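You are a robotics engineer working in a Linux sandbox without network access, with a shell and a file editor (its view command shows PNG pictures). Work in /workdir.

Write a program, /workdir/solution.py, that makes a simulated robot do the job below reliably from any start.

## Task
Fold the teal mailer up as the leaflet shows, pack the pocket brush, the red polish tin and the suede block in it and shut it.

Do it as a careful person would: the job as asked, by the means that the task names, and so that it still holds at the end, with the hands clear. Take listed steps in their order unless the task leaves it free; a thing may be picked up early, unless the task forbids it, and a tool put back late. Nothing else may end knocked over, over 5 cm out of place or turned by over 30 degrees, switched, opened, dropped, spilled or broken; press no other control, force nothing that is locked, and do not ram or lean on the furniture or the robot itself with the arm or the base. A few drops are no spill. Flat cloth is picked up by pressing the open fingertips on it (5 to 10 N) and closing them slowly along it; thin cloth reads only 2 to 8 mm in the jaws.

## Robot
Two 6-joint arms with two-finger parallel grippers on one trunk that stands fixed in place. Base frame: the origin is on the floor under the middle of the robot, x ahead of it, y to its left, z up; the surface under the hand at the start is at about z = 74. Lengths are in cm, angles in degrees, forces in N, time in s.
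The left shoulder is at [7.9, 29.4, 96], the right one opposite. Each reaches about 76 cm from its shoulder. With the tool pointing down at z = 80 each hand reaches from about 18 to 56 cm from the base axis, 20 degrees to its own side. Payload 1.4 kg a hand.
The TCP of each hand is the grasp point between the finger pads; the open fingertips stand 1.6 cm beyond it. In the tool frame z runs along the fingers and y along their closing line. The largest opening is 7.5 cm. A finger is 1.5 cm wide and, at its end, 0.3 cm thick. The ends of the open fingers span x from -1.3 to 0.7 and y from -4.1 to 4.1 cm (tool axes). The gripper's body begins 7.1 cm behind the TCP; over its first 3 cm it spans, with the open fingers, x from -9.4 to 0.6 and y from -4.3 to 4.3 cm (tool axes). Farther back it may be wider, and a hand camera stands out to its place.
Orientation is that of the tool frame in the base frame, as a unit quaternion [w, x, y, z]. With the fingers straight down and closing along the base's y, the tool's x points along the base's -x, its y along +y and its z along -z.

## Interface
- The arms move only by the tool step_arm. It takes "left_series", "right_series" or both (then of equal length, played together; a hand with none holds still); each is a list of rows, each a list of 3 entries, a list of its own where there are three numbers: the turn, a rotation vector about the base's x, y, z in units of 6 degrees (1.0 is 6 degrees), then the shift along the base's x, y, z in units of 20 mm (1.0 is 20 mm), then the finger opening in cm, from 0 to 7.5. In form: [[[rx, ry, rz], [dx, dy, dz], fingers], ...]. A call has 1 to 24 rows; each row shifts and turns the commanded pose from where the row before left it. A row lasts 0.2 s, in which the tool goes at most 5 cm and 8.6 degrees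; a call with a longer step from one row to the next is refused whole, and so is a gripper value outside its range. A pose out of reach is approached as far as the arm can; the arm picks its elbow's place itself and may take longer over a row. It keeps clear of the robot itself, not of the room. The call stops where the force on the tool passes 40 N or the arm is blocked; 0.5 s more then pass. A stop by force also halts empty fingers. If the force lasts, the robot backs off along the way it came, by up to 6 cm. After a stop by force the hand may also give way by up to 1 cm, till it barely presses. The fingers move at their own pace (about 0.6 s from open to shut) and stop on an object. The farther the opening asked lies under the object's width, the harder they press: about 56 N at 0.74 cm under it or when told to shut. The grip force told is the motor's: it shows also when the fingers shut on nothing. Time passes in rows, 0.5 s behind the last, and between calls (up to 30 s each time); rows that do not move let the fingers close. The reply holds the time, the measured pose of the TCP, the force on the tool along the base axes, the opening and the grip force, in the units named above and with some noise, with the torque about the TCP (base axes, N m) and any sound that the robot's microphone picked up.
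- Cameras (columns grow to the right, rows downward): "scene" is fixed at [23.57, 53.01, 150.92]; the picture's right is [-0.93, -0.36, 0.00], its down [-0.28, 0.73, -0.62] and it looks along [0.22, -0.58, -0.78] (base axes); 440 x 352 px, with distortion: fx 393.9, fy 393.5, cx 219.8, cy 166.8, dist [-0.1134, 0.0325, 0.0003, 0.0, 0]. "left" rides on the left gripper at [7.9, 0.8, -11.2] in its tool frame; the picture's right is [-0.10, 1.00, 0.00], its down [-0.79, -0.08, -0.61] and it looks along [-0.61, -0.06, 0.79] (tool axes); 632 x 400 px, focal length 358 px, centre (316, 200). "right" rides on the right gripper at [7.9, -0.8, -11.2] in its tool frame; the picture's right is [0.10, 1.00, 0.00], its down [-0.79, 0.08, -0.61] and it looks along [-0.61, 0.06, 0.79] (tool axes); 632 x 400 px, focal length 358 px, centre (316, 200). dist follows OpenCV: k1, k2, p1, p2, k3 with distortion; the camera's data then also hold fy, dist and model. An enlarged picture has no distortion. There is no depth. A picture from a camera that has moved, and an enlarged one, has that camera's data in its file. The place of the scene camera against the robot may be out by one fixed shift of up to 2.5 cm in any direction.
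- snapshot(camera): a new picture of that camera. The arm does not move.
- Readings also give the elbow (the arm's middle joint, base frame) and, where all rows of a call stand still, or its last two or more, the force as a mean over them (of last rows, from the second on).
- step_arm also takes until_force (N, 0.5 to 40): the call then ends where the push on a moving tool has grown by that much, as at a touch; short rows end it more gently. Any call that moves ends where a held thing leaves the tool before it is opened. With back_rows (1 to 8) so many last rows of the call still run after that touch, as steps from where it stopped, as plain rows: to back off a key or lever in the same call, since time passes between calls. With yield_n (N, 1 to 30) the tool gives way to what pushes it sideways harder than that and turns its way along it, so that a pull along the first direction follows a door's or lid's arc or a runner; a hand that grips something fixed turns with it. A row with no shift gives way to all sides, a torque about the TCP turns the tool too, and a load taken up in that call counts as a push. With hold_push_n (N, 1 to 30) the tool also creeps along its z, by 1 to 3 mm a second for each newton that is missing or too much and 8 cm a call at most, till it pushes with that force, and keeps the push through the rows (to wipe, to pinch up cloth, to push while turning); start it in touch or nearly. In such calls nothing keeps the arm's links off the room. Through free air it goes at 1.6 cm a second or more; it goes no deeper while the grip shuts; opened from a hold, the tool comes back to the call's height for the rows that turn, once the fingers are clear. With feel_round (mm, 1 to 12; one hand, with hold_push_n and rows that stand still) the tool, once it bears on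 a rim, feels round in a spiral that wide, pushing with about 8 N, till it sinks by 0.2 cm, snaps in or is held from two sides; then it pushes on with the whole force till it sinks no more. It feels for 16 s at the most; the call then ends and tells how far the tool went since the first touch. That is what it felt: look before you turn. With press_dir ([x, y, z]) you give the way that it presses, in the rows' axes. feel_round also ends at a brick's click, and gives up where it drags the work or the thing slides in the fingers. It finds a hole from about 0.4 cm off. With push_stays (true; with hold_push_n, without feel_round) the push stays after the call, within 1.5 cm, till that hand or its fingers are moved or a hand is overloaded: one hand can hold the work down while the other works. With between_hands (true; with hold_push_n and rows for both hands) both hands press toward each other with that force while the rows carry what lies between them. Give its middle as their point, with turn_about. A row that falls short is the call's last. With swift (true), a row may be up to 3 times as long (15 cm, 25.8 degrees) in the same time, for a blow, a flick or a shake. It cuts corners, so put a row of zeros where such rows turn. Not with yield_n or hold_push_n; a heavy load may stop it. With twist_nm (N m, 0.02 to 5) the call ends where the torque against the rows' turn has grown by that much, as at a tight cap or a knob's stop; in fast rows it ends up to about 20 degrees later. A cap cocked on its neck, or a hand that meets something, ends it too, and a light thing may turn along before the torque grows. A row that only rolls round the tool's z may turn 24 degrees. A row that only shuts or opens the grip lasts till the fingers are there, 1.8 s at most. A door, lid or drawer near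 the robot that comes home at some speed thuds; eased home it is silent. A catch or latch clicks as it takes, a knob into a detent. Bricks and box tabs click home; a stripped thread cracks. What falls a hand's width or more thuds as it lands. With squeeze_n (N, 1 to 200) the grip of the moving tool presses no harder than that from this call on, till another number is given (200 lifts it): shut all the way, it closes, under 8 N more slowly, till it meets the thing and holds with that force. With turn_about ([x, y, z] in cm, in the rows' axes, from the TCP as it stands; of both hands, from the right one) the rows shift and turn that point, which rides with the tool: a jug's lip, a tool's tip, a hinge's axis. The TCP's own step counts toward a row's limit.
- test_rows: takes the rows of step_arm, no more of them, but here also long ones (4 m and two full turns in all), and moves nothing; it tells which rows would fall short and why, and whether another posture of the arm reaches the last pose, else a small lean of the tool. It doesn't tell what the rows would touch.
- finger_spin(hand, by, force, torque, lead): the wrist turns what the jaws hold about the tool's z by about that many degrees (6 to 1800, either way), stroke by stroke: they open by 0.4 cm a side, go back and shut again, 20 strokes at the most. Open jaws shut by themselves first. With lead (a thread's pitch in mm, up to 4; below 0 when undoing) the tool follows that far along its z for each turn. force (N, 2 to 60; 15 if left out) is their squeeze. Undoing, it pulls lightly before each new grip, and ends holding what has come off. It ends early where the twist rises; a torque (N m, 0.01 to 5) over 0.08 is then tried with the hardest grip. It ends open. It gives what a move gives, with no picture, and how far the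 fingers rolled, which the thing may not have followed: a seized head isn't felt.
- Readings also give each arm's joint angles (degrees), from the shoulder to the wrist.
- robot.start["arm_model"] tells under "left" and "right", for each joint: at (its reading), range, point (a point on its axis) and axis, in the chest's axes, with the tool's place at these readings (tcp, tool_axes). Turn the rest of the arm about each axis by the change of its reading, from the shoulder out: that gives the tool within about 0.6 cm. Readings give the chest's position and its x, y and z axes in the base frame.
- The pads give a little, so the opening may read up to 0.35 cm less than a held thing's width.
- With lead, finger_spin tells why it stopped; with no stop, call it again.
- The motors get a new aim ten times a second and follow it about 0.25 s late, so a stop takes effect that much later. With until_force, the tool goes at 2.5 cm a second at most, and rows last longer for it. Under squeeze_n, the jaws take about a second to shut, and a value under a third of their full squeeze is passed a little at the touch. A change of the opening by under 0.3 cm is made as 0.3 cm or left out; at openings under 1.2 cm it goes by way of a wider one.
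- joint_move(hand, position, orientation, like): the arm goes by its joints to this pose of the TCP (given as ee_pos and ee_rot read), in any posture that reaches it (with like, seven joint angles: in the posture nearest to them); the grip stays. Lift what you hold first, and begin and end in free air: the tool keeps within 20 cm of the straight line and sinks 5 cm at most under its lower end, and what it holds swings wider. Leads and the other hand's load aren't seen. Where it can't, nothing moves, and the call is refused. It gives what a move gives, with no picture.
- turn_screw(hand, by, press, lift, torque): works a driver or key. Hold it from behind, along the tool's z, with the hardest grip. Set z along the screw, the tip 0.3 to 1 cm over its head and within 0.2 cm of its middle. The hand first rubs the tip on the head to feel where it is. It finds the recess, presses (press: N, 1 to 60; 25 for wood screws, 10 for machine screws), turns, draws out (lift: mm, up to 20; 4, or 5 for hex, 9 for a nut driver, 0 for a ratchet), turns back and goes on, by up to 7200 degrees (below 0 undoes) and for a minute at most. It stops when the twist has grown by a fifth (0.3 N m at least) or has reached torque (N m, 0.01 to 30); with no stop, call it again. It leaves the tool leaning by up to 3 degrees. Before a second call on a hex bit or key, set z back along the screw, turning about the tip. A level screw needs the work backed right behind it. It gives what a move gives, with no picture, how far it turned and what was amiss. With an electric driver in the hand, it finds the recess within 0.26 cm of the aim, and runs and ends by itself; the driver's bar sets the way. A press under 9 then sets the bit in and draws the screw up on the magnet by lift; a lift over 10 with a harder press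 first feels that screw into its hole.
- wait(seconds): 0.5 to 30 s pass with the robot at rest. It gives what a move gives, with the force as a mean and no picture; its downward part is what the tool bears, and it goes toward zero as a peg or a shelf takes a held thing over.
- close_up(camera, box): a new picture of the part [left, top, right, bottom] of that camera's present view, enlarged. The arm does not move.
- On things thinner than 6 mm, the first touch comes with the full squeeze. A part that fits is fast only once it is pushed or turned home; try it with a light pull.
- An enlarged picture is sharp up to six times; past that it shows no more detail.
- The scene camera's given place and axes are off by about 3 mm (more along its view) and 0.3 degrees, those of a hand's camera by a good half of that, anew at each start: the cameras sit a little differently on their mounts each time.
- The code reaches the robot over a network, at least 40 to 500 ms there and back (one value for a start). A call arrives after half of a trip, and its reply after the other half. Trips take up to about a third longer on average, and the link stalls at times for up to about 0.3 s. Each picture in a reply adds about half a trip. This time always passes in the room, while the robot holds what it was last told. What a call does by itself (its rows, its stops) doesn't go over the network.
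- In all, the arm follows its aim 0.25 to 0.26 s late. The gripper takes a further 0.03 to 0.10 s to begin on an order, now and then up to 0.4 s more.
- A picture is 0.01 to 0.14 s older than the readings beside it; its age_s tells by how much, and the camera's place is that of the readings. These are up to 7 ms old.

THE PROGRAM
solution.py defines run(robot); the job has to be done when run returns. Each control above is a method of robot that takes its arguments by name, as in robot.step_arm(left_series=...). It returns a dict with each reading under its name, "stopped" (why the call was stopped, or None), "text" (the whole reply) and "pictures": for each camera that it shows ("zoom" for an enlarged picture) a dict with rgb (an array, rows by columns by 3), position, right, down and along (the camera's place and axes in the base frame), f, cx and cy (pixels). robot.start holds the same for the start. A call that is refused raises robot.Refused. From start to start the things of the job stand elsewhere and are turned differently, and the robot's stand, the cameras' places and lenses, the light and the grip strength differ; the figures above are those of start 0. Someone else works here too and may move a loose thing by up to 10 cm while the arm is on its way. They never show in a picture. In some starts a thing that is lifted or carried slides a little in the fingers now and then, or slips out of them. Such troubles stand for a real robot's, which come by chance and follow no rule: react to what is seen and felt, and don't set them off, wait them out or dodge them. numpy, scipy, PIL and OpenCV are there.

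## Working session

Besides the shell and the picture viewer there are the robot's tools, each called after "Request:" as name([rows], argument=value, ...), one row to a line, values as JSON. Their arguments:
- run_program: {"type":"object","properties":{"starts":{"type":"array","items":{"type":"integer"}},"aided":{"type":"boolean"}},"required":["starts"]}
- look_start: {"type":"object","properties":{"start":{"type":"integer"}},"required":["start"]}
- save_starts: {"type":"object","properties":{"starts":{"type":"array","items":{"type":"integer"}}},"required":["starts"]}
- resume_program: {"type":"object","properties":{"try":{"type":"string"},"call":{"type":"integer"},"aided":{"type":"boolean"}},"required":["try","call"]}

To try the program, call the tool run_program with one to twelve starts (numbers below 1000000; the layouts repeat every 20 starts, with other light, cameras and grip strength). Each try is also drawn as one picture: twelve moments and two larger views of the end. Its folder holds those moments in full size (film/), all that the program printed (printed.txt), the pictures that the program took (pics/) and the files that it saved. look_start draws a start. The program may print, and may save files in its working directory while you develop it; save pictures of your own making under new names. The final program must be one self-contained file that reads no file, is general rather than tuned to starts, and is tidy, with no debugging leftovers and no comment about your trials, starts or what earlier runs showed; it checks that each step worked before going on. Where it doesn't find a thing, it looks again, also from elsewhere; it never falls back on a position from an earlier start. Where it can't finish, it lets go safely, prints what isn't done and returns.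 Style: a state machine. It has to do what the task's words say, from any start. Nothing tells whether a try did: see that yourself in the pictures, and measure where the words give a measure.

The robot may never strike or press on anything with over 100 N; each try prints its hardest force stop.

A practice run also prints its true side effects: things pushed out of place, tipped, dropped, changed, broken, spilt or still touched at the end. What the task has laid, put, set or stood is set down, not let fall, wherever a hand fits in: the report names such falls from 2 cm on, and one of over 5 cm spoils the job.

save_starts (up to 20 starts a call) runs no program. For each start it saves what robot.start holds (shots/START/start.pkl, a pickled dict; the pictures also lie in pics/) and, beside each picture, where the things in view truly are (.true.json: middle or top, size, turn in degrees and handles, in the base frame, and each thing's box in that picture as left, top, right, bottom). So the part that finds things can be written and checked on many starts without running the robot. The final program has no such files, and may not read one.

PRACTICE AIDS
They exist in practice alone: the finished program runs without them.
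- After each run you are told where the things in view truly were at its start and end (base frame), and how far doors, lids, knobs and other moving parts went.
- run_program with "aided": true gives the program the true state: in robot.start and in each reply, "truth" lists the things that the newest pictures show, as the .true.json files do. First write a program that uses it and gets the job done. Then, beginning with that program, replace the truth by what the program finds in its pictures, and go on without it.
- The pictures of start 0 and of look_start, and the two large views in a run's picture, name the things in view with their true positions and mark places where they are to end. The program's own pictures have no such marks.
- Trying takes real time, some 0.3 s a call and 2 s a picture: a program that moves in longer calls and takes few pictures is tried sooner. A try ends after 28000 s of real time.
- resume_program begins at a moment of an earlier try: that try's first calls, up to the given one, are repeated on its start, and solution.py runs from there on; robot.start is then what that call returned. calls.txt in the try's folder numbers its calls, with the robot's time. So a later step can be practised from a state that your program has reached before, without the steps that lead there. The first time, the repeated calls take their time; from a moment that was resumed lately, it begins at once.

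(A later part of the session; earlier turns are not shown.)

```bash
cd /workdir; cat dev/src/a_base.py dev/src/f_bench.py
```

```text
"""Folds the teal mailer, packs brush, tin and block in it and shuts it.

Lengths are in cm and angles in degrees. A pose is (place, rotation matrix); a hand's place is the
point between its fingertips. The mailer's frame stands in the middle of its floor, with x toward
the lid and z up.
"""
import itertools
from collections import Counter, namedtuple
from contextlib import suppress

import cv2
import numpy as np
from scipy.ndimage import distance_transform_edt, map_coordinates
from scipy.optimize import least_squares, minimize
from scipy.spatial import cKDTree
from scipy.spatial.distance import cdist
from scipy.spatial.transform import Rotation

TABLE = 74.0
LEFT, RIGHT = 1, -1
SIDE_NAME = {LEFT: 'left', RIGHT: 'right'}
X, Y, Z = np.eye(3)


class Setback(Exception):
    """A step did not work."""


class Halted(Setback):
    """The robot stopped short of what it was told."""


# ---------------------------------------------------------------- geometry

def sin(angle):
    return np.sin(np.radians(angle))


def cos(angle):
    return np.cos(np.radians(angle))


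def bearing(vector):
    return np.degrees(np.arctan2(vector[1], vector[0]))


def wrapped(angle):
    return (angle + 180) % 360 - 180


def vec(*coordinates):
    return np.array(coordinates, float)


def level(angle):
    """The level direction with this bearing."""
    return vec(cos(angle), sin(angle), 0)


def unit(vector):
    return np.asarray(vector, float) / np.linalg.norm(vector)


def turn(vector):
    """Rotation matrix of a rotation vector."""
    return cv2.Rodrigues(np.radians(np.asarray(vector, float)))[0]


def turn_between(start, end):
    """Rotation vector that takes one orientation to another."""
    return Rotation.from_matrix(end @ start.T).as_rotvec(degrees=True)


def pointing(fingers, camera):
    """Orientation of a hand whose fingers point one way and whose camera stands out the other."""
    z = unit(fingers)
    x = unit(camera - z * (z @ camera))
    return np.column_stack([x, np.cross(z, x), z])


def slanted(toward, angle, camera):
    """Orientation of a hand that points down with its wrist leaning one way by the angle."""
    return pointing(-toward * sin(angle) - Z * cos(angle), camera)


def leaning(along_x, along_y, camera):
    """Orientation of a hand that points down with its wrist leaning toward x and y by these angles."""
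    return pointing(-np.array([sin(along_x) / cos(along_x), sin(along_y) / cos(along_y), 1]), camera)


# ---------------------------------------------------------------- arms

FINGERTIP = np.array([0, 0, 1.6])
WRIST_TO_TCP = np.array([4.4, 0, 16.64])
FLANGE = np.array([[0, 0, 1], [0, 1, 0], [-1, 0, 0]], float)
JOINT_LOW = np.array([-148, -88, 2, -88, 2, -118.0])
JOINT_HIGH = np.array([173, 118, 175, 88, 178, 118.0])
JOINT_PLAY = np.array([0.27, 0.85, 0.47, 0.35, 0.42, 0.41])
JOINT_STIFFNESS = np.radians([80, 80, 80, 12, 11, 10]) * 100  # N cm a degree
OPEN = 7.5
NO_PUSH = np.zeros(3)
FULL_SQUEEZE = 200

# A stop on a hand's way; what is left out stays as it was. The push is the force to exert there.
Stop = namedtuple('Stop', 'place R opening push', defaults=[None] * 4)
PAUSE = Stop()


def shoulder(side):
    return np.array([6.0, 30.0 * side, 96.0])


def arm_chain(side, q):
    """Elbow, forearm's end, wrist, TCP and tool orientation at these joint angles."""
    R = turn(-side * q[0] * Z)
    place = shoulder(side) + R @ [2, 0, 0]
    R = R @ turn(q[1] * Y)
    elbow = place + R @ [0, 0, 26.4]
    R = R @ turn((q[2] - 90) * Y)
    forearm = elbow + R @ [24.5, 0, 6]
    R = R @ turn(q[3] * Y)
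    wrist = forearm + R @ [7.4, 0, 0]
    R = R @ turn(side * (q[4] - 90) * Z) @ turn(-side * q[5] * X) @ FLANGE
    return elbow, forearm, wrist, wrist + R @ WRIST_TO_TCP, R


def arm_joints(side, tcp, R):
    """Joint angles that give this pose of the TCP, or None where it is out of reach."""
    wrist = tcp - R @ WRIST_TO_TCP - shoulder(side)
    swing = bearing(wrist)
    M = turn(-swing * Z) @ R @ FLANGE.T
    yaw = np.degrees(np.arcsin(np.clip(M[1, 0], -1, 1)))
    pitch = (bearing([M[0, 0], -M[2, 0]]) + 90) % 360 - 90
    roll = bearing(((turn(pitch * Y) @ turn(yaw * Z)).T @ M)[1:, 1])
    out, up = np.hypot(*wrist[:2]) - 2 - 7.4 * cos(pitch), wrist[2] + 7.4 * sin(pitch)
    upper, lower = 26.4, np.hypot(24.5, 6)
    stretch = (out ** 2 + up ** 2 - upper ** 2 - lower ** 2) / (2 * upper * lower)
    if abs(stretch) > 1:
        return None
    bend = np.degrees(np.arccos(stretch))
    lift = bearing([up, out]) - bearing([upper + lower * cos(bend), lower * sin(bend)])
    elbow = bend + bearing([24.5, 6])
    return np.array([-side * swing, lift, elbow, pitch - lift - elbow + 90, 90 + side * yaw, -side * roll])


class Hand:
    """One arm: what it reads, what it was told, and by how much its readings are off."""

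    def __init__(self, side, reply):
        self.side, self.name = side, SIDE_NAME[side]
        self.errors = np.zeros(15)  # joint zeros, shoulder's shift and turn, camera's turn
        self.finger = 0.0  # where on the closing line pushes act
        self.adrift = False  # whether a stop has left it unsure what the arm was last told
        self.read(reply)
        self.rest()
        self.opening = min(self.gap, OPEN)

    def read(self, reply):
        rotation = Rotation.from_quat(np.roll(reply[f'{self.name}_ee_rot'], -1)).as_matrix()
        self.reading = np.array(reply[f'{self.name}_ee_pos'], float), rotation
        self.posture = [float(angle) for angle in reply[f'{self.name}_joint angles']]
        self.q = arm_joints(self.side, *self.reading)
        if self.q is None:
            self.q = np.delete(self.posture, 2)
        self.gap = float(reply[f'{self.name}_finger_gap'])
        self.force = np.array(reply[f'{self.name}_contact_force'], float)

    def rest(self):
        """Takes the arm's present place as its aim."""
        self.aim, self.told, self.play, self.push = self.q.copy(), self.reading, np.zeros(6), NO_PUSH

    def pose_at(self, q, errors=None):
        errors = self.errors if errors is None else errors
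        *_, tcp, R = arm_chain(self.side, q + errors[:6])
        lean, root = turn(errors[9:12]), shoulder(self.side)
        return root + errors[6:9] + lean @ (tcp + R @ FINGERTIP - root), lean @ R

    def joints_for(self, place, R, margin=1.0):
        """Readings at which the fingertips truly have this pose, or None."""
        back, root = turn(-self.errors[9:12]), shoulder(self.side)
        q = arm_joints(self.side, root + back @ (place - R @ FINGERTIP - root - self.errors[6:9]), back @ R)
        if q is None:
            return None
        q -= self.errors[:6]
        return q if np.all(q > JOINT_LOW + margin) and np.all(q < JOINT_HIGH - margin) else None

    def joints_near(self, place, R, q):
        """Like joints_for, but at a joint's end the hand may lean a little otherwise; q lies close by."""
        def miss(angles):
            reached, reached_R = self.pose_at(angles)
            return np.append(100 * (reached - place), turn_between(R, reached_R))

        exact = self.joints_for(place, R)
        if exact is not None:
            return exact
        low, high = np.maximum(JOINT_LOW + 1, [-180, -180, 18, -180, -180, -180]), JOINT_HIGH - 1
        near = least_squares(miss, np.clip(q, low, high), bounds=(low, high), xtol=1e-4)
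        if np.linalg.norm(near.fun) > 12:
            raise Setback(f'the {self.name} hand does not reach {np.round(place)}')
        return near.x

    @property
    def pose(self):
        return self.pose_at(self.q)

    @property
    def goal(self):
        return self.pose_at(self.aim)

    def levers(self, q, finger=0.0):
        """How far a fingertip moves for a radian of each joint; finger is its place on the closing line."""
        def tip(angles):
            place, R = self.pose_at(angles)
            return place + finger * R[:, 1]
        return np.array([tip(q + 0.01 * step) - tip(q) for step in np.eye(6)]) / np.radians(0.01)

    @property
    def felt(self):
        """The force that the fingertip exerts, from how far the joints lag behind what they were told."""
        told = arm_joints(self.side, *self.told)
        lag = (self.aim if told is None else told) - self.q
        levers = self.levers(self.q, self.finger) / (JOINT_STIFFNESS * JOINT_PLAY)[:, None]
        return np.linalg.lstsq(levers, lag / JOINT_PLAY, rcond=None)[0]

    def order(self, q, push):
        """The pose to ask for so that the arm gets to q, led by as much as its joints stick and give."""
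        give = self.levers(q, self.finger) @ push / JOINT_STIFFNESS if push.any() else 0
        return arm_chain(self.side, np.clip(q + self.play + give, JOINT_LOW + 0.5, JOINT_HIGH - 0.5))[3:]

    def row(self, q, opening, push):
        """The row of step_arm for these joint angles; what is too long for one row is left for the next."""
        self.play = np.clip(self.play + 8 * (q - self.aim), -JOINT_PLAY, JOINT_PLAY)
        tcp, R = self.order(q, push)
        shift, twist = tcp - self.told[0], turn_between(self.told[1], R)
        share = 1 / max(1, np.linalg.norm(shift) / 4.9, np.linalg.norm(twist) / 8.4)
        self.told = self.told[0] + shift * share, turn(twist * share) @ self.told[1]
        self.aim, self.opening, self.push = q, opening, push
        return [list(twist * share / 6), list(shift * share / 2), float(opening)]

    def line(self, stops, pace, swivel=6.0):
        """(joints, opening, push) for each row of a straight way through the stops."""
        q, (place, R), opening, push, way = self.aim, self.goal, self.opening, self.push, []
        for stop in stops:
            end, end_R, opening, end_push = (old if new is None else new
                                             for old, new in zip((place, R, opening, push), stop))
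            twist = turn_between(R, end_R)
            count = max(np.linalg.norm(end - place) / pace, np.linalg.norm(twist) / swivel)
            count = max(1, int(np.ceil(max(count, np.linalg.norm(end_push - push) / 3) - 0.05)))
            for share in np.arange(1, count + 1) / count:
                q = self.joints_near(place + (end - place) * share, turn(twist * share) @ R, q)
                way.append((q, opening, push + (end_push - push) * share))
            place, R, push = end, end_R, end_push
        return way

    def swing(self, ends, opening):
        """Like line, but straight in the joints from one set of angles to the next: for free air."""
        way = []
        for start, end in zip([self.aim] + ends, ends):
            poses = [self.pose_at(q) for q in np.linspace(start, end, 9)]
            count = 8 * max(max(np.linalg.norm(b[0] - a[0]) / 3.2, np.linalg.norm(turn_between(a[1], b[1])) / 6.4)
                            for a, b in zip(poses, poses[1:]))
            way += [(q, opening, NO_PUSH) for q in np.linspace(start, end, 2 + int(count))[1:]]
        return way

    def compliance(self, direction):
        """By how much the fingertip gives way to a newton along the direction."""
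        levers = self.levers(self.q, self.finger) @ direction
        return levers @ np.radians(levers / JOINT_STIFFNESS)


class Body:
    """Both arms."""

    def __init__(self, robot):
        self.robot = robot
        self.hands = {side: Hand(side, robot.start) for side in (LEFT, RIGHT)}
        self.clicks = 0

    def play(self, ways, **options):
        """Plays the ways of one or both hands together."""
        length = max(map(len, ways.values()))
        for first in range(0, length, 24):
            series = {f'{hand.name}_series': [hand.row(*way[min(i, len(way) - 1)])
                                              for i in range(first, min(first + 24, length))]
                      for hand, way in ways.items()}
            try:
                reply = self.robot.step_arm(**series, **options)
            except self.robot.Refused as refusal:
                self.halt(refusal)
            self.clicks += 'click' in str(reply.get('heard'))
            for hand in self.hands.values():
                hand.read(reply)
            stopped = reply['stopped'] or next((reply[key] for key in reply if 'out of reach' in key), None)
            if stopped:
                self.halt(stopped)

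    def halt(self, reason):
        for hand in self.hands.values():
            hand.rest()
            hand.adrift = True
        raise Halted(str(reason))

    def anchor(self, hand):
        """Tells the arm outright, in free air, the pose that the rows should have added up to."""
        with suppress(self.robot.Refused):
            hand.read(self.robot.joint_move(hand=hand.name, position=hand.told[0].tolist(), like=hand.posture,
                                            orientation=np.roll(Rotation.from_matrix(hand.told[1]).as_quat(), 1).tolist()))
            hand.adrift = False


# ---------------------------------------------------------------- moving about and looking

GAZE = unit([-0.42, 0, 0.91])  # in tool axes: the middle of the part of a picture that the fingers leave free
WANTED_ROOM = 2.5
NO_POINTS = np.zeros((0, 3))

# How a hand holds the mailer: by which part, where the mailer then lay, and the function that lets go.
Hold = namedtuple('Hold', 'part mailer release')


def ramp(angles, values):
    return lambda angle: np.interp(angle, angles, values)


def value_at(angle, value):
    return value(angle) if callable(value) else value


def lowest_corner(R, opening=0.0):
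    """How far the fingers reach below the hand's place."""
    return abs(R[2, 0]) * 0.6 + abs(R[2, 1]) * (opening / 2 + 0.25)


class Arc(namedtuple('Arc', 'hinge start quarter radius R behind')):
    """The way of a fingertip that pushes a panel round its crease, from the start toward the quarter turn."""

    def outward(self, angle):
        return self.start * cos(angle) + self.quarter * sin(angle)

    def place(self, angle):
        return self.hinge + self.outward(angle) * value_at(angle, self.radius) - self.behind * self.outward(angle + 90)

    def stops(self, first, last, moment=0.0, inward=0.0, step=8):
        return [Stop(self.place(angle), value_at(angle, self.R), None,
                     value_at(angle, moment) / value_at(angle, self.radius) * self.outward(angle + 90)
                     - value_at(angle, inward) * self.outward(angle))
                for angle in np.linspace(first, last, 2 + int(abs(last - first) / (step + 0.1)))[1:]]


class Bench:
    """The robot at its table, with what it knows of the mailer and the things."""

    def __init__(self, robot):
        self.robot, self.body = robot, Body(robot)
        self.hands = self.body.hands
        self.cameras = {hand: Camera(hand, robot.start['pictures'][hand.name]) for hand in self.hands.values()}
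        self.things, self.packed = things_to_pack(), []
        self.mailer = self.table = None
        self.series = []  # of sightings of the flat blank
        self.lid_side = LEFT  # where the lid points while the first walls go up
        self.locked = set()  # creases that can move no more
        self.holds = {}  # hand -> Hold
        self.loads = {}  # hand -> (thing, its pose in the hand's frame)

    def other(self, hand):
        return self.hands[-hand.side]

    def busy(self, hand):
        return hand in self.holds or hand in self.loads

    def expect(self, folds):
        self.mailer = self.mailer.but(folds)

    # moves in the mailer's frame

    def placed(self, hand, stop):
        mailer = self.holds[hand].mailer if hand in self.holds else self.mailer
        place, R, opening, push = stop
        return Stop(None if place is None else mailer.at(place), None if R is None else mailer.axes @ R,
                    opening, None if push is None else mailer.axes @ push)

    def move(self, hand, *stops, pace=2.0, **options):
        """Straight through stops given in the base frame."""
        self.body.play({hand: hand.line(stops, pace)}, **options)

    def go(self, hand, *stops, pace=2.0, **options):
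        """Straight through stops given in the mailer's frame."""
        self.move(hand, *(self.placed(hand, stop) for stop in stops), pace=pace, **options)

    def fly(self, hand, place, R, opening):
        """Through free air to a pose given in the mailer's frame."""
        hand.finger = 0.0
        self.travel(hand, *self.placed(hand, Stop(place, R))[:2], opening)

    def back_off(self, hand, distance, rise=0.0):
        place, R = hand.goal
        self.move(hand, Stop(push=NO_PUSH), Stop(place + rise * Z), Stop(place + rise * Z - distance * R[:, 2]))

    def sweep(self, hand, arc, angles, moment, gain=0.4, most=14.0):
        """Pushes a panel along the arc, leg by leg; where the finger lags, it pushes harder and goes on from there."""
        more = 0.0
        for first, last in zip(angles, angles[1:]):
            for _ in range(4):
                self.go(hand, *arc.stops(first, last, lambda angle: max(0, value_at(angle, moment) + more)), pace=1.5)
                ahead, radius = self.mailer.axes @ arc.outward(last + 90), value_at(last, arc.radius)
                lag = (hand.goal[0] - hand.pose[0]) @ ahead
                usual = value_at(last, moment)
                more = np.clip(more + gain * lag / hand.compliance(ahead) * radius, -0.4 * usual, most)
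                if lag < 0.5 + 0.06 * radius or more == most:
                    break
                first = last - np.degrees((lag - 0.3) / radius)

    # ways through free air

    def surroundings(self, *left_out):
        """Like obstacles, but without the other arm and without the things named."""
        things = [thing.points() for thing in self.things if thing.pose and thing not in left_out]
        return NO_POINTS, self.mailer.raised_points() if self.mailer else NO_POINTS, np.vstack(things + [NO_POINTS])

    def obstacles(self, hand):
        other = self.other(hand)
        return (arm_balls(other, other.aim, other.opening),
                *self.surroundings(*(thing for thing, _ in self.loads.values()))[1:])

    def rooms(self, hand, q, opening, obstacles):
        """Room to the other arm, the card, the things, the stand, the table and what stands behind it."""
        balls = arm_balls(hand, q, opening)
        if hand in self.loads:
            (thing, held), (place, R) = self.loads[hand], hand.pose_at(q)
            corners = place + thing.points(held)[::3] @ R.T
            balls = np.vstack([balls, np.pad(corners, ((0, 0), (0, 1)))])
        arm, card, things = obstacles
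        return np.array([room_between(balls, arm) - 1, room_between(balls, card), room_between(balls, things) + 1,
                         room_to_stand(balls), room_to_table(balls), self.table.room(balls) if self.table else 9.0])

    def detours(self, hand, q):
        """Lists of joint angles to pass on leaving q or on coming to it, the plainest first."""
        place, R = hand.pose_at(q)
        out = hand.side * Y
        shifts = (6 * Z, -7 * R[:, 2], 9 * out, 7 * Z + 9 * out, 13 * Z, 5 * Z - 7 * X, 13 * Z + 13 * out)
        return [[]] + [[via] for via in (hand.joints_for(place + shift, R) for shift in shifts) if via is not None]

    def travel(self, hand, place, R, opening):
        """Takes the hand through free air to the pose."""
        end, other = hand.joints_near(place, R, hand.aim), self.other(hand)
        if not self.busy(other) and self.rooms(hand, end, opening, self.obstacles(hand))[0] < 2 * WANTED_ROOM:
            self.home(other)
        self.body.play({hand: self.clear_way(hand, end, opening)})
        if hand.adrift and hand not in self.loads:
            self.body.anchor(hand)

    def clear_way(self, hand, end, opening):
        """A way to these joint angles that keeps clear of everything."""
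        obstacles = self.obstacles(hand)
        wanted = np.minimum(WANTED_ROOM, np.minimum(self.rooms(hand, hand.aim, hand.opening, obstacles),
                                                    self.rooms(hand, end, opening, obstacles)) - 0.3)
        best = None
        pairs = sorted(itertools.product(enumerate(self.detours(hand, hand.aim)), enumerate(self.detours(hand, end))),
                       key=lambda pair: pair[0][0] + pair[1][0])
        for middle in ([], [hand.joints_for(*home_pose(hand))]):
            for (_, leaving), (_, coming) in pairs:
                way = hand.swing(leaving, hand.opening)
                way += hand.swing(leaving + middle + coming + [end], opening)[len(way):]
                rooms = np.min([self.rooms(hand, q, gap, obstacles) for q, gap, _ in way], axis=0)
                want = np.maximum(0, wanted - rooms)
                cost = want @ want + 0.01 * len(way)
                if best is None or cost < best[0]:
                    best = cost, way, want, rooms
                if not want.any():
                    return way
            if best[2].max() < 1:
                break
        _, way, want, rooms = best
        if np.any((want > 0.5) & (rooms < 0)):
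            raise Setback(f'no clear way for the {hand.name} hand')
        return way

    def home(self, hand):
        place, R = home_pose(hand)
        if np.linalg.norm(hand.goal[0] - place) > 1:
            self.travel(hand, place, R, hand.opening)

    # holding the mailer

    def take_hold(self, hand, held_part, release):
        self.holds[hand] = Hold(held_part, self.mailer, release)

    def holds_by(self, hand, held_part):
        return hand in self.holds and self.holds[hand].part == held_part

    def release(self, hand):
        if hand in self.holds:
            try:
                self.holds[hand].release(self, hand)
            finally:
                del self.holds[hand]

    # looking

    def picture(self, hand):
        other = self.other(hand)
        shot = self.robot.snapshot(camera=hand.name)['pictures'][hand.name]
        return Picture(self.cameras[hand], shot, hand.gap, arm_balls(other, other.q, other.gap))

    def viewpoint(self, hand, target, R, distance):
        """The pose with this orientation from which the camera sees the target, or None if it is not to be had."""
        place = target - R @ (distance * GAZE + self.cameras[hand].mount)
        q = hand.joints_for(place, R, margin=4)
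        if q is None or joint_room(q) < 4:
            return None
        rooms = self.rooms(hand, q, OPEN, self.obstacles(hand))
        return (place, R) if rooms[0 if self.busy(self.other(hand)) else 1:].min() > WANTED_ROOM else None

    def views(self, hand, target, distance, bearings, leans=(15, 25, 5, 35)):
        """Pictures of the target, one from each bearing (0 is the robot's side, 90 the hand's own) that can be had."""
        for angle in bearings:
            out = level(180 - hand.side * angle)
            poses = (self.viewpoint(hand, target, slanted(out, lean, out), distance + more)
                     for more in (0, 5) for lean in leans)
            pose = next(filter(None, poses), None)
            if pose:
                self.travel(hand, *pose, OPEN)
                yield self.picture(hand)

    def look(self, hand, ranges=None, bearings=(50,)):
        """Brings the mailer's place and folds up to date; ranges tells which creases may stand how far off."""
        points = self.mailer.points()
        middle = (points.min(axis=0) + points.max(axis=0)) / 2
        distance = 31 + 0.5 * (middle[2] - TABLE) + 0.2 * np.ptp(points, axis=0).max()
        spare = [angle for angle in (60, 25, 90, 0) if min(abs(angle - np.array(bearings))) > 12]
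        pictures = []
        for picture in self.views(hand, middle, distance, [*bearings, *spare]):
            pictures.append(picture)
            if len(pictures) >= len(bearings) and self.follow(pictures[-2:], ranges or {}):
                return
        if not (pictures and self.follow(pictures[-1:], ranges or {})):
            raise Setback('the mailer does not look as it should')

    def follow(self, pictures, ranges):
        """Fits the mailer to the pictures; tells whether it fits."""
        loose = [name for name in CREASES if self.mailer[name] and name not in self.locked]
        fits = []
        for turns in (None, range(-12, 13, 4), range(-90, 91, 6)):
            start = aligned(pictures[-1], aligned(pictures[-1], self.mailer, turns), (0,)) if turns else self.mailer
            fit = tracked(pictures, start, ranges, loose)
            fits.append((*match(pictures, fit), fit))
            if fits[-1][0] > 15 and fits[-1][1] > 0.85:
                break
        length, share, fit = max(fits, key=lambda entry: entry[0] * entry[1])
        if length > 15 and share > 0.65:
            self.mailer = fit
        return self.mailer is fit


def home_pose(hand):
    return vec(32, 34 * hand.side, 94), pointing(-Z, -X)
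```

```bash
cd /workdir; cat dev/src/b_mailer.py dev/src/z_dev.py; ls runs | tail -20
```

```text
# ---------------------------------------------------------------- the mailer's shape

CARD = 0.16


def mirrored(points):
    return points + [(x, -y) for x, y in points[::-1]]


def part(side, name):
    return f'{SIDE_NAME[side]} {name}'


def build_panels():
    """name -> (parent, point on the crease, direction from the crease outward, outline) on the flat blank."""
    notch = [(-10.01 + 1.05 * cos(angle), 1.05 * sin(angle)) for angle in (15, 45, 70, 90)]
    corner = [(22.0 + 2.1 * sin(angle), 4.72 + 2.1 * cos(angle)) for angle in (0, 22, 45, 68, 90)]
    ear = [(5.1, 7.84), (5.1, 11.85), (5.5, 12.22), (8.3, 12.22), (9.75, 9.75), (9.85, 7.84)]
    wing = [(10.25, 7.25), (10.3, 7.8), (10.55, 8.5), (11.37, 9.6), (12.68, 10.69), (14.15, 11.62),
            (17.45, 11.62), (18.95, 7.25)]
    panels = {
        'floor': (None, None, None, mirrored([(-4.85, 8.08), (4.85, 8.08)])),
        'front': ('floor', -4.85 * X, -X, mirrored(notch + [(-10.01, 7.84), (-4.85, 7.84)])),
        'back': ('floor', 4.85 * X, X, mirrored([(4.85, 7.84), (10.04, 7.84)])),
        'lid': ('back', 10.04 * X, X, mirrored([(10.04, 7.25), (19.43, 7.25)])),
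        'tuck': ('lid', 19.43 * X, X, mirrored([(19.43, 6.82)] + corner)),
    }
    for side in (LEFT, RIGHT):
        for name, parent, y, outline in (
                ('outer', 'floor', 8.08, [(-4.9, 8.08), (-4.9, 13.28), (4.9, 13.28), (4.9, 8.08)]),
                ('top', part(side, 'outer'), 13.28, [(-4.62, 13.28), (-4.6, 13.77), (4.6, 13.77), (4.62, 13.28)]),
                ('inner', part(side, 'top'), 13.77, [(-4.6, 13.77), (-4.32, 18.76), (4.32, 18.76), (4.6, 13.77)]),
                ('front ear', 'front', 7.84, [(-x, y) for x, y in ear]),
                ('back ear', 'back', 7.84, ear),
                ('wing', 'lid', 7.25, wing)):
            panels[part(side, name)] = parent, side * y * Y, side * Y, [(x, side * y) for x, y in outline]
    return panels


PANELS = build_panels()
CREASES = list(PANELS)[1:]


def panel_frames(folds):
    """name -> (R, shift) that carry a point of the flat blank to its folded place in the mailer's frame."""
    frames = {'floor': (np.eye(3), CARD / 2 * Z)}
    for name in CREASES:
        parent, crease, outward, _ = PANELS[name]
        R, shift = frames[parent]
        own = turn(np.array([outward[1], -outward[0], 0]) * folds.get(name, 0.0))
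        frames[name] = R @ own, shift + R @ (crease - own @ crease)
    return frames


def outline_samples(spacing):
    """Panel index, place and outward direction of points along every panel's outline."""
    samples = []
    for index, (*_, outline) in enumerate(PANELS.values()):
        corners = np.array([(x, y, 0) for x, y in outline])
        following = np.roll(corners, -1, axis=0)
        normal = unit(np.cross(corners, following).sum(axis=0))
        for start, end in zip(corners, following):
            count = round(np.linalg.norm(end - start) / spacing)
            samples += [(index, start + (end - start) * (i + 0.5) / count, unit(np.cross(end - start, normal)))
                        for i in range(count)]
    return [np.array(column) for column in zip(*samples)]


def face_samples(spacing):
    """Panel index and place of points all over the panels."""
    samples = [(index, (x, y, 0)) for index, (*_, outline) in enumerate(PANELS.values())
               for x in np.arange(-10, 25, spacing) for y in np.arange(-20, 20, spacing)
               if cv2.pointPolygonTest(np.float32(outline), (x, y), False) > 0]
    return [np.concatenate(pair) for pair in zip(zip(*samples), outline_samples(spacing))]


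def blank_map():
    """Index of the panel at each millimetre of the flat blank, which lies in the map's middle."""
    panels = np.full((600, 600), -1, np.int16)
    for index, (*_, outline) in enumerate(PANELS.values()):
        cv2.fillPoly(panels, [np.int32(np.round(np.array(outline)[:, ::-1] * 10 + 300))], index)
    return panels


CARD_PANEL, CARD_PLACE = face_samples(1.25)
EDGE_SPACING = 0.5
EDGE_PANEL, EDGE_PLACE, EDGE_OUT = outline_samples(EDGE_SPACING)
CORNER_PANEL = np.array([index for index, (*_, outline) in enumerate(PANELS.values()) for _ in outline])
CORNER_PLACE = np.array([(x, y, 0) for *_, outline in PANELS.values() for x, y in outline])
BLANK_MAP = blank_map()


class Mailer:
    """Where the mailer lies (x, y, heading) and how far each of its creases is folded."""

    def __init__(self, values):
        self.values = values
        self.place = np.array([self['x'], self['y'], TABLE + self['z']])
        self.axes = turn([self['roll'], self['pitch'], 0]) @ turn(self['heading'] * Z)
        turns, shifts = (np.array(column) for column in zip(*panel_frames(values).values()))
        self.turns, self.shifts = self.axes @ turns, self.place + shifts @ self.axes.T

    def __getitem__(self, name):
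        return self.values.get(name, 0.0)

    def but(self, changes):
        return Mailer({**self.values, **changes})

    def moved(self, steps):
        return self.but({name: self[name] + step for name, step in steps.items()})

    def at(self, place):
        """A place in the mailer's frame, in the base frame."""
        return self.place + self.axes @ place

    def own(self, places):
        """Places in the base frame, in the mailer's frame."""
        return (places - self.place) @ self.axes

    def points(self, panel=CARD_PANEL, place=CARD_PLACE):
        """Where points of the flat blank now are."""
        return np.einsum('nij,nj->ni', self.turns[panel], place) + self.shifts[panel]

    def raised_points(self):
        points = self.points()
        return points[points[:, 2] > TABLE + 0.6]

    def first_hit(self, eye, points):
        """How far behind each point the ray from the eye through it first meets card."""
        origin = np.einsum('jki,jk->ji', self.turns, eye - self.shifts)[:, None]
        rays = (points - eye) @ self.turns
        share = -origin[..., 2] / (rays[..., 2] + 1e-9)
        cells = np.clip((origin + share[..., None] * rays) * 10 + 300.5, 0, 599).astype(int)
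        hit = (BLANK_MAP[cells[..., 0], cells[..., 1]] == np.arange(len(PANELS))[:, None]) & (share > 0)
        return (np.where(hit, share, np.inf).min(axis=0) - 1) * np.linalg.norm(points - eye, axis=1)

    def outlines(self):
        corners = self.points(CORNER_PANEL, CORNER_PLACE)
        return [corners[CORNER_PANEL == index] for index in range(len(PANELS))]


# ======== development harness (not part of the final program)
import sys, time, pickle, io, zlib, base64, types, traceback
np.set_printoptions(precision=1, suppress=True, linewidth=200)
_G = globals(); _LOG = open('log.txt', 'w'); _TR = open('trace.txt', 'w'); _SPY = [None]; _JOB = [None]
def log(*a):
    s = ' '.join(map(str, a)); n = _SPY[0].n if _SPY[0] else 0
    for f in (_LOG, _TR): f.write(f'{n} {s}\n'); f.flush()
def trace(s): _TR.write(f'{_SPY[0].n}   {s}\n'); _TR.flush()
def print(*a): log('PRINT', *a)
TRUE_NAME = {'front': 'front wall', 'back': 'back wall', 'lid': 'lid', 'tuck': 'tuck flap'}
for _s in (1, -1):
    for _a, _b in (('outer', 'outer wall'), ('top', 'wall top'), ('inner', 'inner wall'), ('front ear',) * 2, ('back ear',) * 2, ('wing', 'lid wing')):
        TRUE_NAME[part(_s, _a)] = part(_s, _b)
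def short(n): return ''.join(w[0] for w in n.split()).upper()
def tidy(v): return str(np.round(v, 1)).replace('  ', ' ').replace('[ ', '[').replace('. ', ' ').replace('.]', ']').replace('  ', ' ').replace('-0 ', '0 ')
class Spy:
    def __init__(s, robot):
        s.robot = robot; s.start = robot.start; s.Refused = robot.Refused; s.T = {}; s.n = RES0; s.time = 0; s.seen = {}; s.upd(robot.start)
    def upd(s, r):
        for t in r.get('truth', []): s.T[t['name']] = t
        s.now = {t['name'] for t in r.get('truth', [])}; s.time = r.get('time', s.time)
        odd = {k: r[k] for k in r if not k.startswith(('left_', 'right_', 'chest', 'time', 'truth', 'text', 'pictures', 'stopped', 'left joints', 'right joints', 'arm_model')) and 'so far' not in k}
        if odd and not r.get('pictures'): log('NOTE', str(odd)[:200])
        if r.get('stopped'): log('STOP', r['stopped'])
    def __getattr__(s, k):
        def f(**kw):
            s.n += 1; r = getattr(s.robot, k)(**kw); s.upd(r); return r
        return f
    def mailer(s):
        m = s.T.get('teal mailer')
        return m and {'x': m['centre'][0], 'y': m['centre'][1], 'heading': m['yaw'] + 90, **{k: s.T['teal mailer ' + v]['now'] for k, v in TRUE_NAME.items() if 'teal mailer ' + v in s.now}}
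    def changes(s):
        t = s.mailer(); o = []
        if not t: return ''
        m = s.T['teal mailer']; p = np.array([*m['centre'], t['heading'], m['tilt']], float); p[2] -= 74
        if (abs(p - s.seen.get('M', 0)) > [.15, .15, .15, 1.2, 1.2]).any(): s.seen['M'] = p; o.append('M' + tidy(p))
        for k in CREASES:
            if k in t and abs(t[k] - s.seen.get(k, 0)) > 1.5: s.seen[k] = t[k]; o.append('%s=%.0f' % (short(k), t[k]))
        for n, u in s.T.items():
            if not n.startswith('teal') and 'centre' in u:
                p = np.array([*u['centre'], u['yaw'] + 90, u.get('tilt', 0)], float)
                if (abs(p - s.seen.get(n, 0)) > [.2, .2, .15, 3, 3]).any(): s.seen[n] = p; o.append(n.split()[-1] + tidy(p))
        return ' '.join(o)
class _P(pickle.Pickler):
    def persistent_id(s, o):
        if isinstance(o, Spy): return ('spy',)
        if isinstance(o, (type, types.FunctionType)) and _G.get(o.__name__) is o and not o.__module__.startswith(('numpy', 'scipy', 'collections')): return ('g', o.__name__)
        if isinstance(o, types.FunctionType) and '<locals>' in o.__qualname__:
            return ('fn', o.__qualname__, dict(zip(o.__code__.co_freevars, [c.cell_contents for c in o.__closure__ or ()])))
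class _U(pickle.Unpickler):
    def persistent_load(s, p):
        if p[0] == 'spy': return _SPY[0]
        if p[0] == 'g': return _G[p[1]]
        outer, _, inner = p[1].split('.'); code = next(c for c in _ORIG.get(outer, _G[outer]).__code__.co_consts if getattr(c, 'co_name', 0) == inner)
        return types.FunctionType(code, _G, inner, None, tuple(types.CellType(p[2][n]) for n in code.co_freevars))
_ORIG = {}
def dumps(o): b = io.BytesIO(); _P(b, 4).dump(o); return zlib.compress(b.getvalue(), 1)
def loads(b): return _U(io.BytesIO(zlib.decompress(b))).load()
def hook(owner, name):
    def deco(f):
        orig = owner[name] if isinstance(owner, dict) else getattr(owner, name)
        def g(*a, **k): return f(orig, *a, **k)
        g.__name__ = name; g.__qualname__ = name
        if isinstance(owner, dict): _ORIG[name] = orig; owner[name] = g
        else: setattr(owner, name, g)
    return deco
def caller():
    f = sys._getframe(2)
    while f.f_code.co_name in ('g', '_', 'move', 'go', 'play', 'fly', 'travel', 'sweep', 'home', 'views', 'release', 'back_off', 'look', 'check'): last = f.f_code.co_name; f = f.f_back
    return f'{f.f_code.co_name}:{f.f_lineno - f.f_code.co_firstlineno}' + ('' if last in ('go', 'move', 'g') else '/' + last)
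@hook(Body, 'play')
def _(orig, self, ways, **kw):
    try: return orig(self, ways, **kw)
    finally:
        m = _JOB[0].bench.mailer; M = m.axes if m else np.eye(3)
        trace(caller() + ''.join(' |%s e%s F%s g%.1f' % (h.name[0], tidy((h.pose[0] - h.goal[0]) @ M), tidy(np.round(h.felt @ M)), h.gap) for h in ways) + ' | ' + _SPY[0].changes())
@hook(Bench, 'picture')
def _(orig, self, hand):
    p = orig(self, hand); p.n = _K[0]; _K[0] += 1; return p
_K = [0]
@hook(Body, 'anchor')
def _(orig, self, h):
    q, (p, R) = h.q, h.reading; orig(self, h); log(' anchor', h.name, h.adrift, tidy(h.reading[0] - p), tidy(turn_between(R, h.reading[1])))
def light(ps): return [(p.n, p.camera, p.q, p.gap, p.other_arm) for p in ps]
_SEEN = open('seen.pkl', 'wb')
def record(*a): pickle.dump(dumps(a), _SEEN); _SEEN.flush()
@hook(Bench, 'follow')
def _(orig, self, pictures, ranges):
    before = self.mailer; t0 = time.process_time(); ok = orig(self, pictures, ranges); t = _SPY[0].mailer(); m = self.mailer
    record('follow', _SPY[0].n, light(pictures), before.values, ranges, self.locked, m.values, t)
    o = ' '.join('%s=%.0f' % (short(k), m[k]) + ('(%.0f)' % t[k] if t and k in t else '') for k in CREASES if k in ranges or t and k in t and abs(t[k] - m[k]) > 4)
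    d = ' d' + tidy([m['x'] - t['x'], m['y'] - t['y'], wrapped(m['heading'] - t['heading'])]) if t else ''
    log(' saw' if ok else ' MISS', caller(), tidy([m['x'], m['y'], m['heading']]) + d, o, 'm%.0f/%.2f' % match(pictures, m), '%.1fs' % (time.process_time() - t0)); return ok
def things_line(bench):
    o = []
    for t in bench.things:
        u = next((v for n, v in _SPY[0].T.items() if n.split()[-1] == t.name.split()[-1]), None)
        if not t.pose: o.append(t.name.split()[-1] + '?'); continue
        p = np.r_[t.pose[0][:2], bearing(t.pose[1][:, 0])]
        o.append(t.name.split()[-1] + tidy(p) + ('*' if t in bench.packed else '') + ('d' + tidy([*(p[:2] - u['centre'][:2]), 0 if t.round else (p[2] - u['yaw']) % 180 - 90]) if u else ''))
    return ' '.join(o)
for _n in ('locate', 'inspect_box', 'calibrate_on_blank'):
    @hook(_G, _n)
    def _(orig, bench, *a, _n=_n):
        try: return orig(bench, *a)
        finally: log(' ' + _n, things_line(bench), *([tidy(h.errors[:6]) for h in bench.hands.values()] if _n[0] == 'c' else []))
@hook(_G, 'pick_up')
def _(orig, bench, thing, g, *a):
    log(' pick', thing.name, g.hand.name, 'cost %.1f lean %.0f out %.0f open %.1f' % (g.cost, g.lean, bearing(g.R[:, 0]), g.opening)); return orig(bench, thing, g, *a)
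def run(robot):
    spy = _SPY[0] = Spy(robot); job = _JOB[0] = loads(base64.b64decode(RESUMED)) if RESUMED else Job(spy); points = open('points.pkl', 'wb')
    if RESUMED: exec(AFTER_RESUME, _G, {'job': job, 'bench': job.bench})
    try:
        while job.state:
            try:
                pickle.dump((spy.n, dumps(job)), points); points.flush(); log('STATE', job.state.__name__, 't=%.0f' % spy.time, 'upset' * job.upset)
                if job.state.__name__ == STOP_AT or spy.n > MAX_CALLS: return
                if job.upset: job.recover()
                job.state = job.state()
            except Setback as setback:
                log('SETBACK', setback, [f.name for f in traceback.extract_tb(sys.exc_info()[2]) if f.name not in ('g', '_')][1:]); job.upset = True
                if job.tries['recover'] >= MAX_RECOVER: return
        log('DONE', 't=%.0f' % spy.time, spy.mailer() and {short(k): round(v) for k, v in spy.mailer().items()})
    except GiveUp as reason:
        log('GIVEUP', reason); job.clear_hands()
    except Exception:
        log('CRASH', traceback.format_exc()[-900:])
065_start1
065_start2
065_start3
065_start4
065_start5
065_start6
065_start7
065_start8
065_start9
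066_start4
067_start9
068_start9
069_start9
070_start9
071_start9
072_start9
073_start0
073_start17
073_start4
073_start5
```

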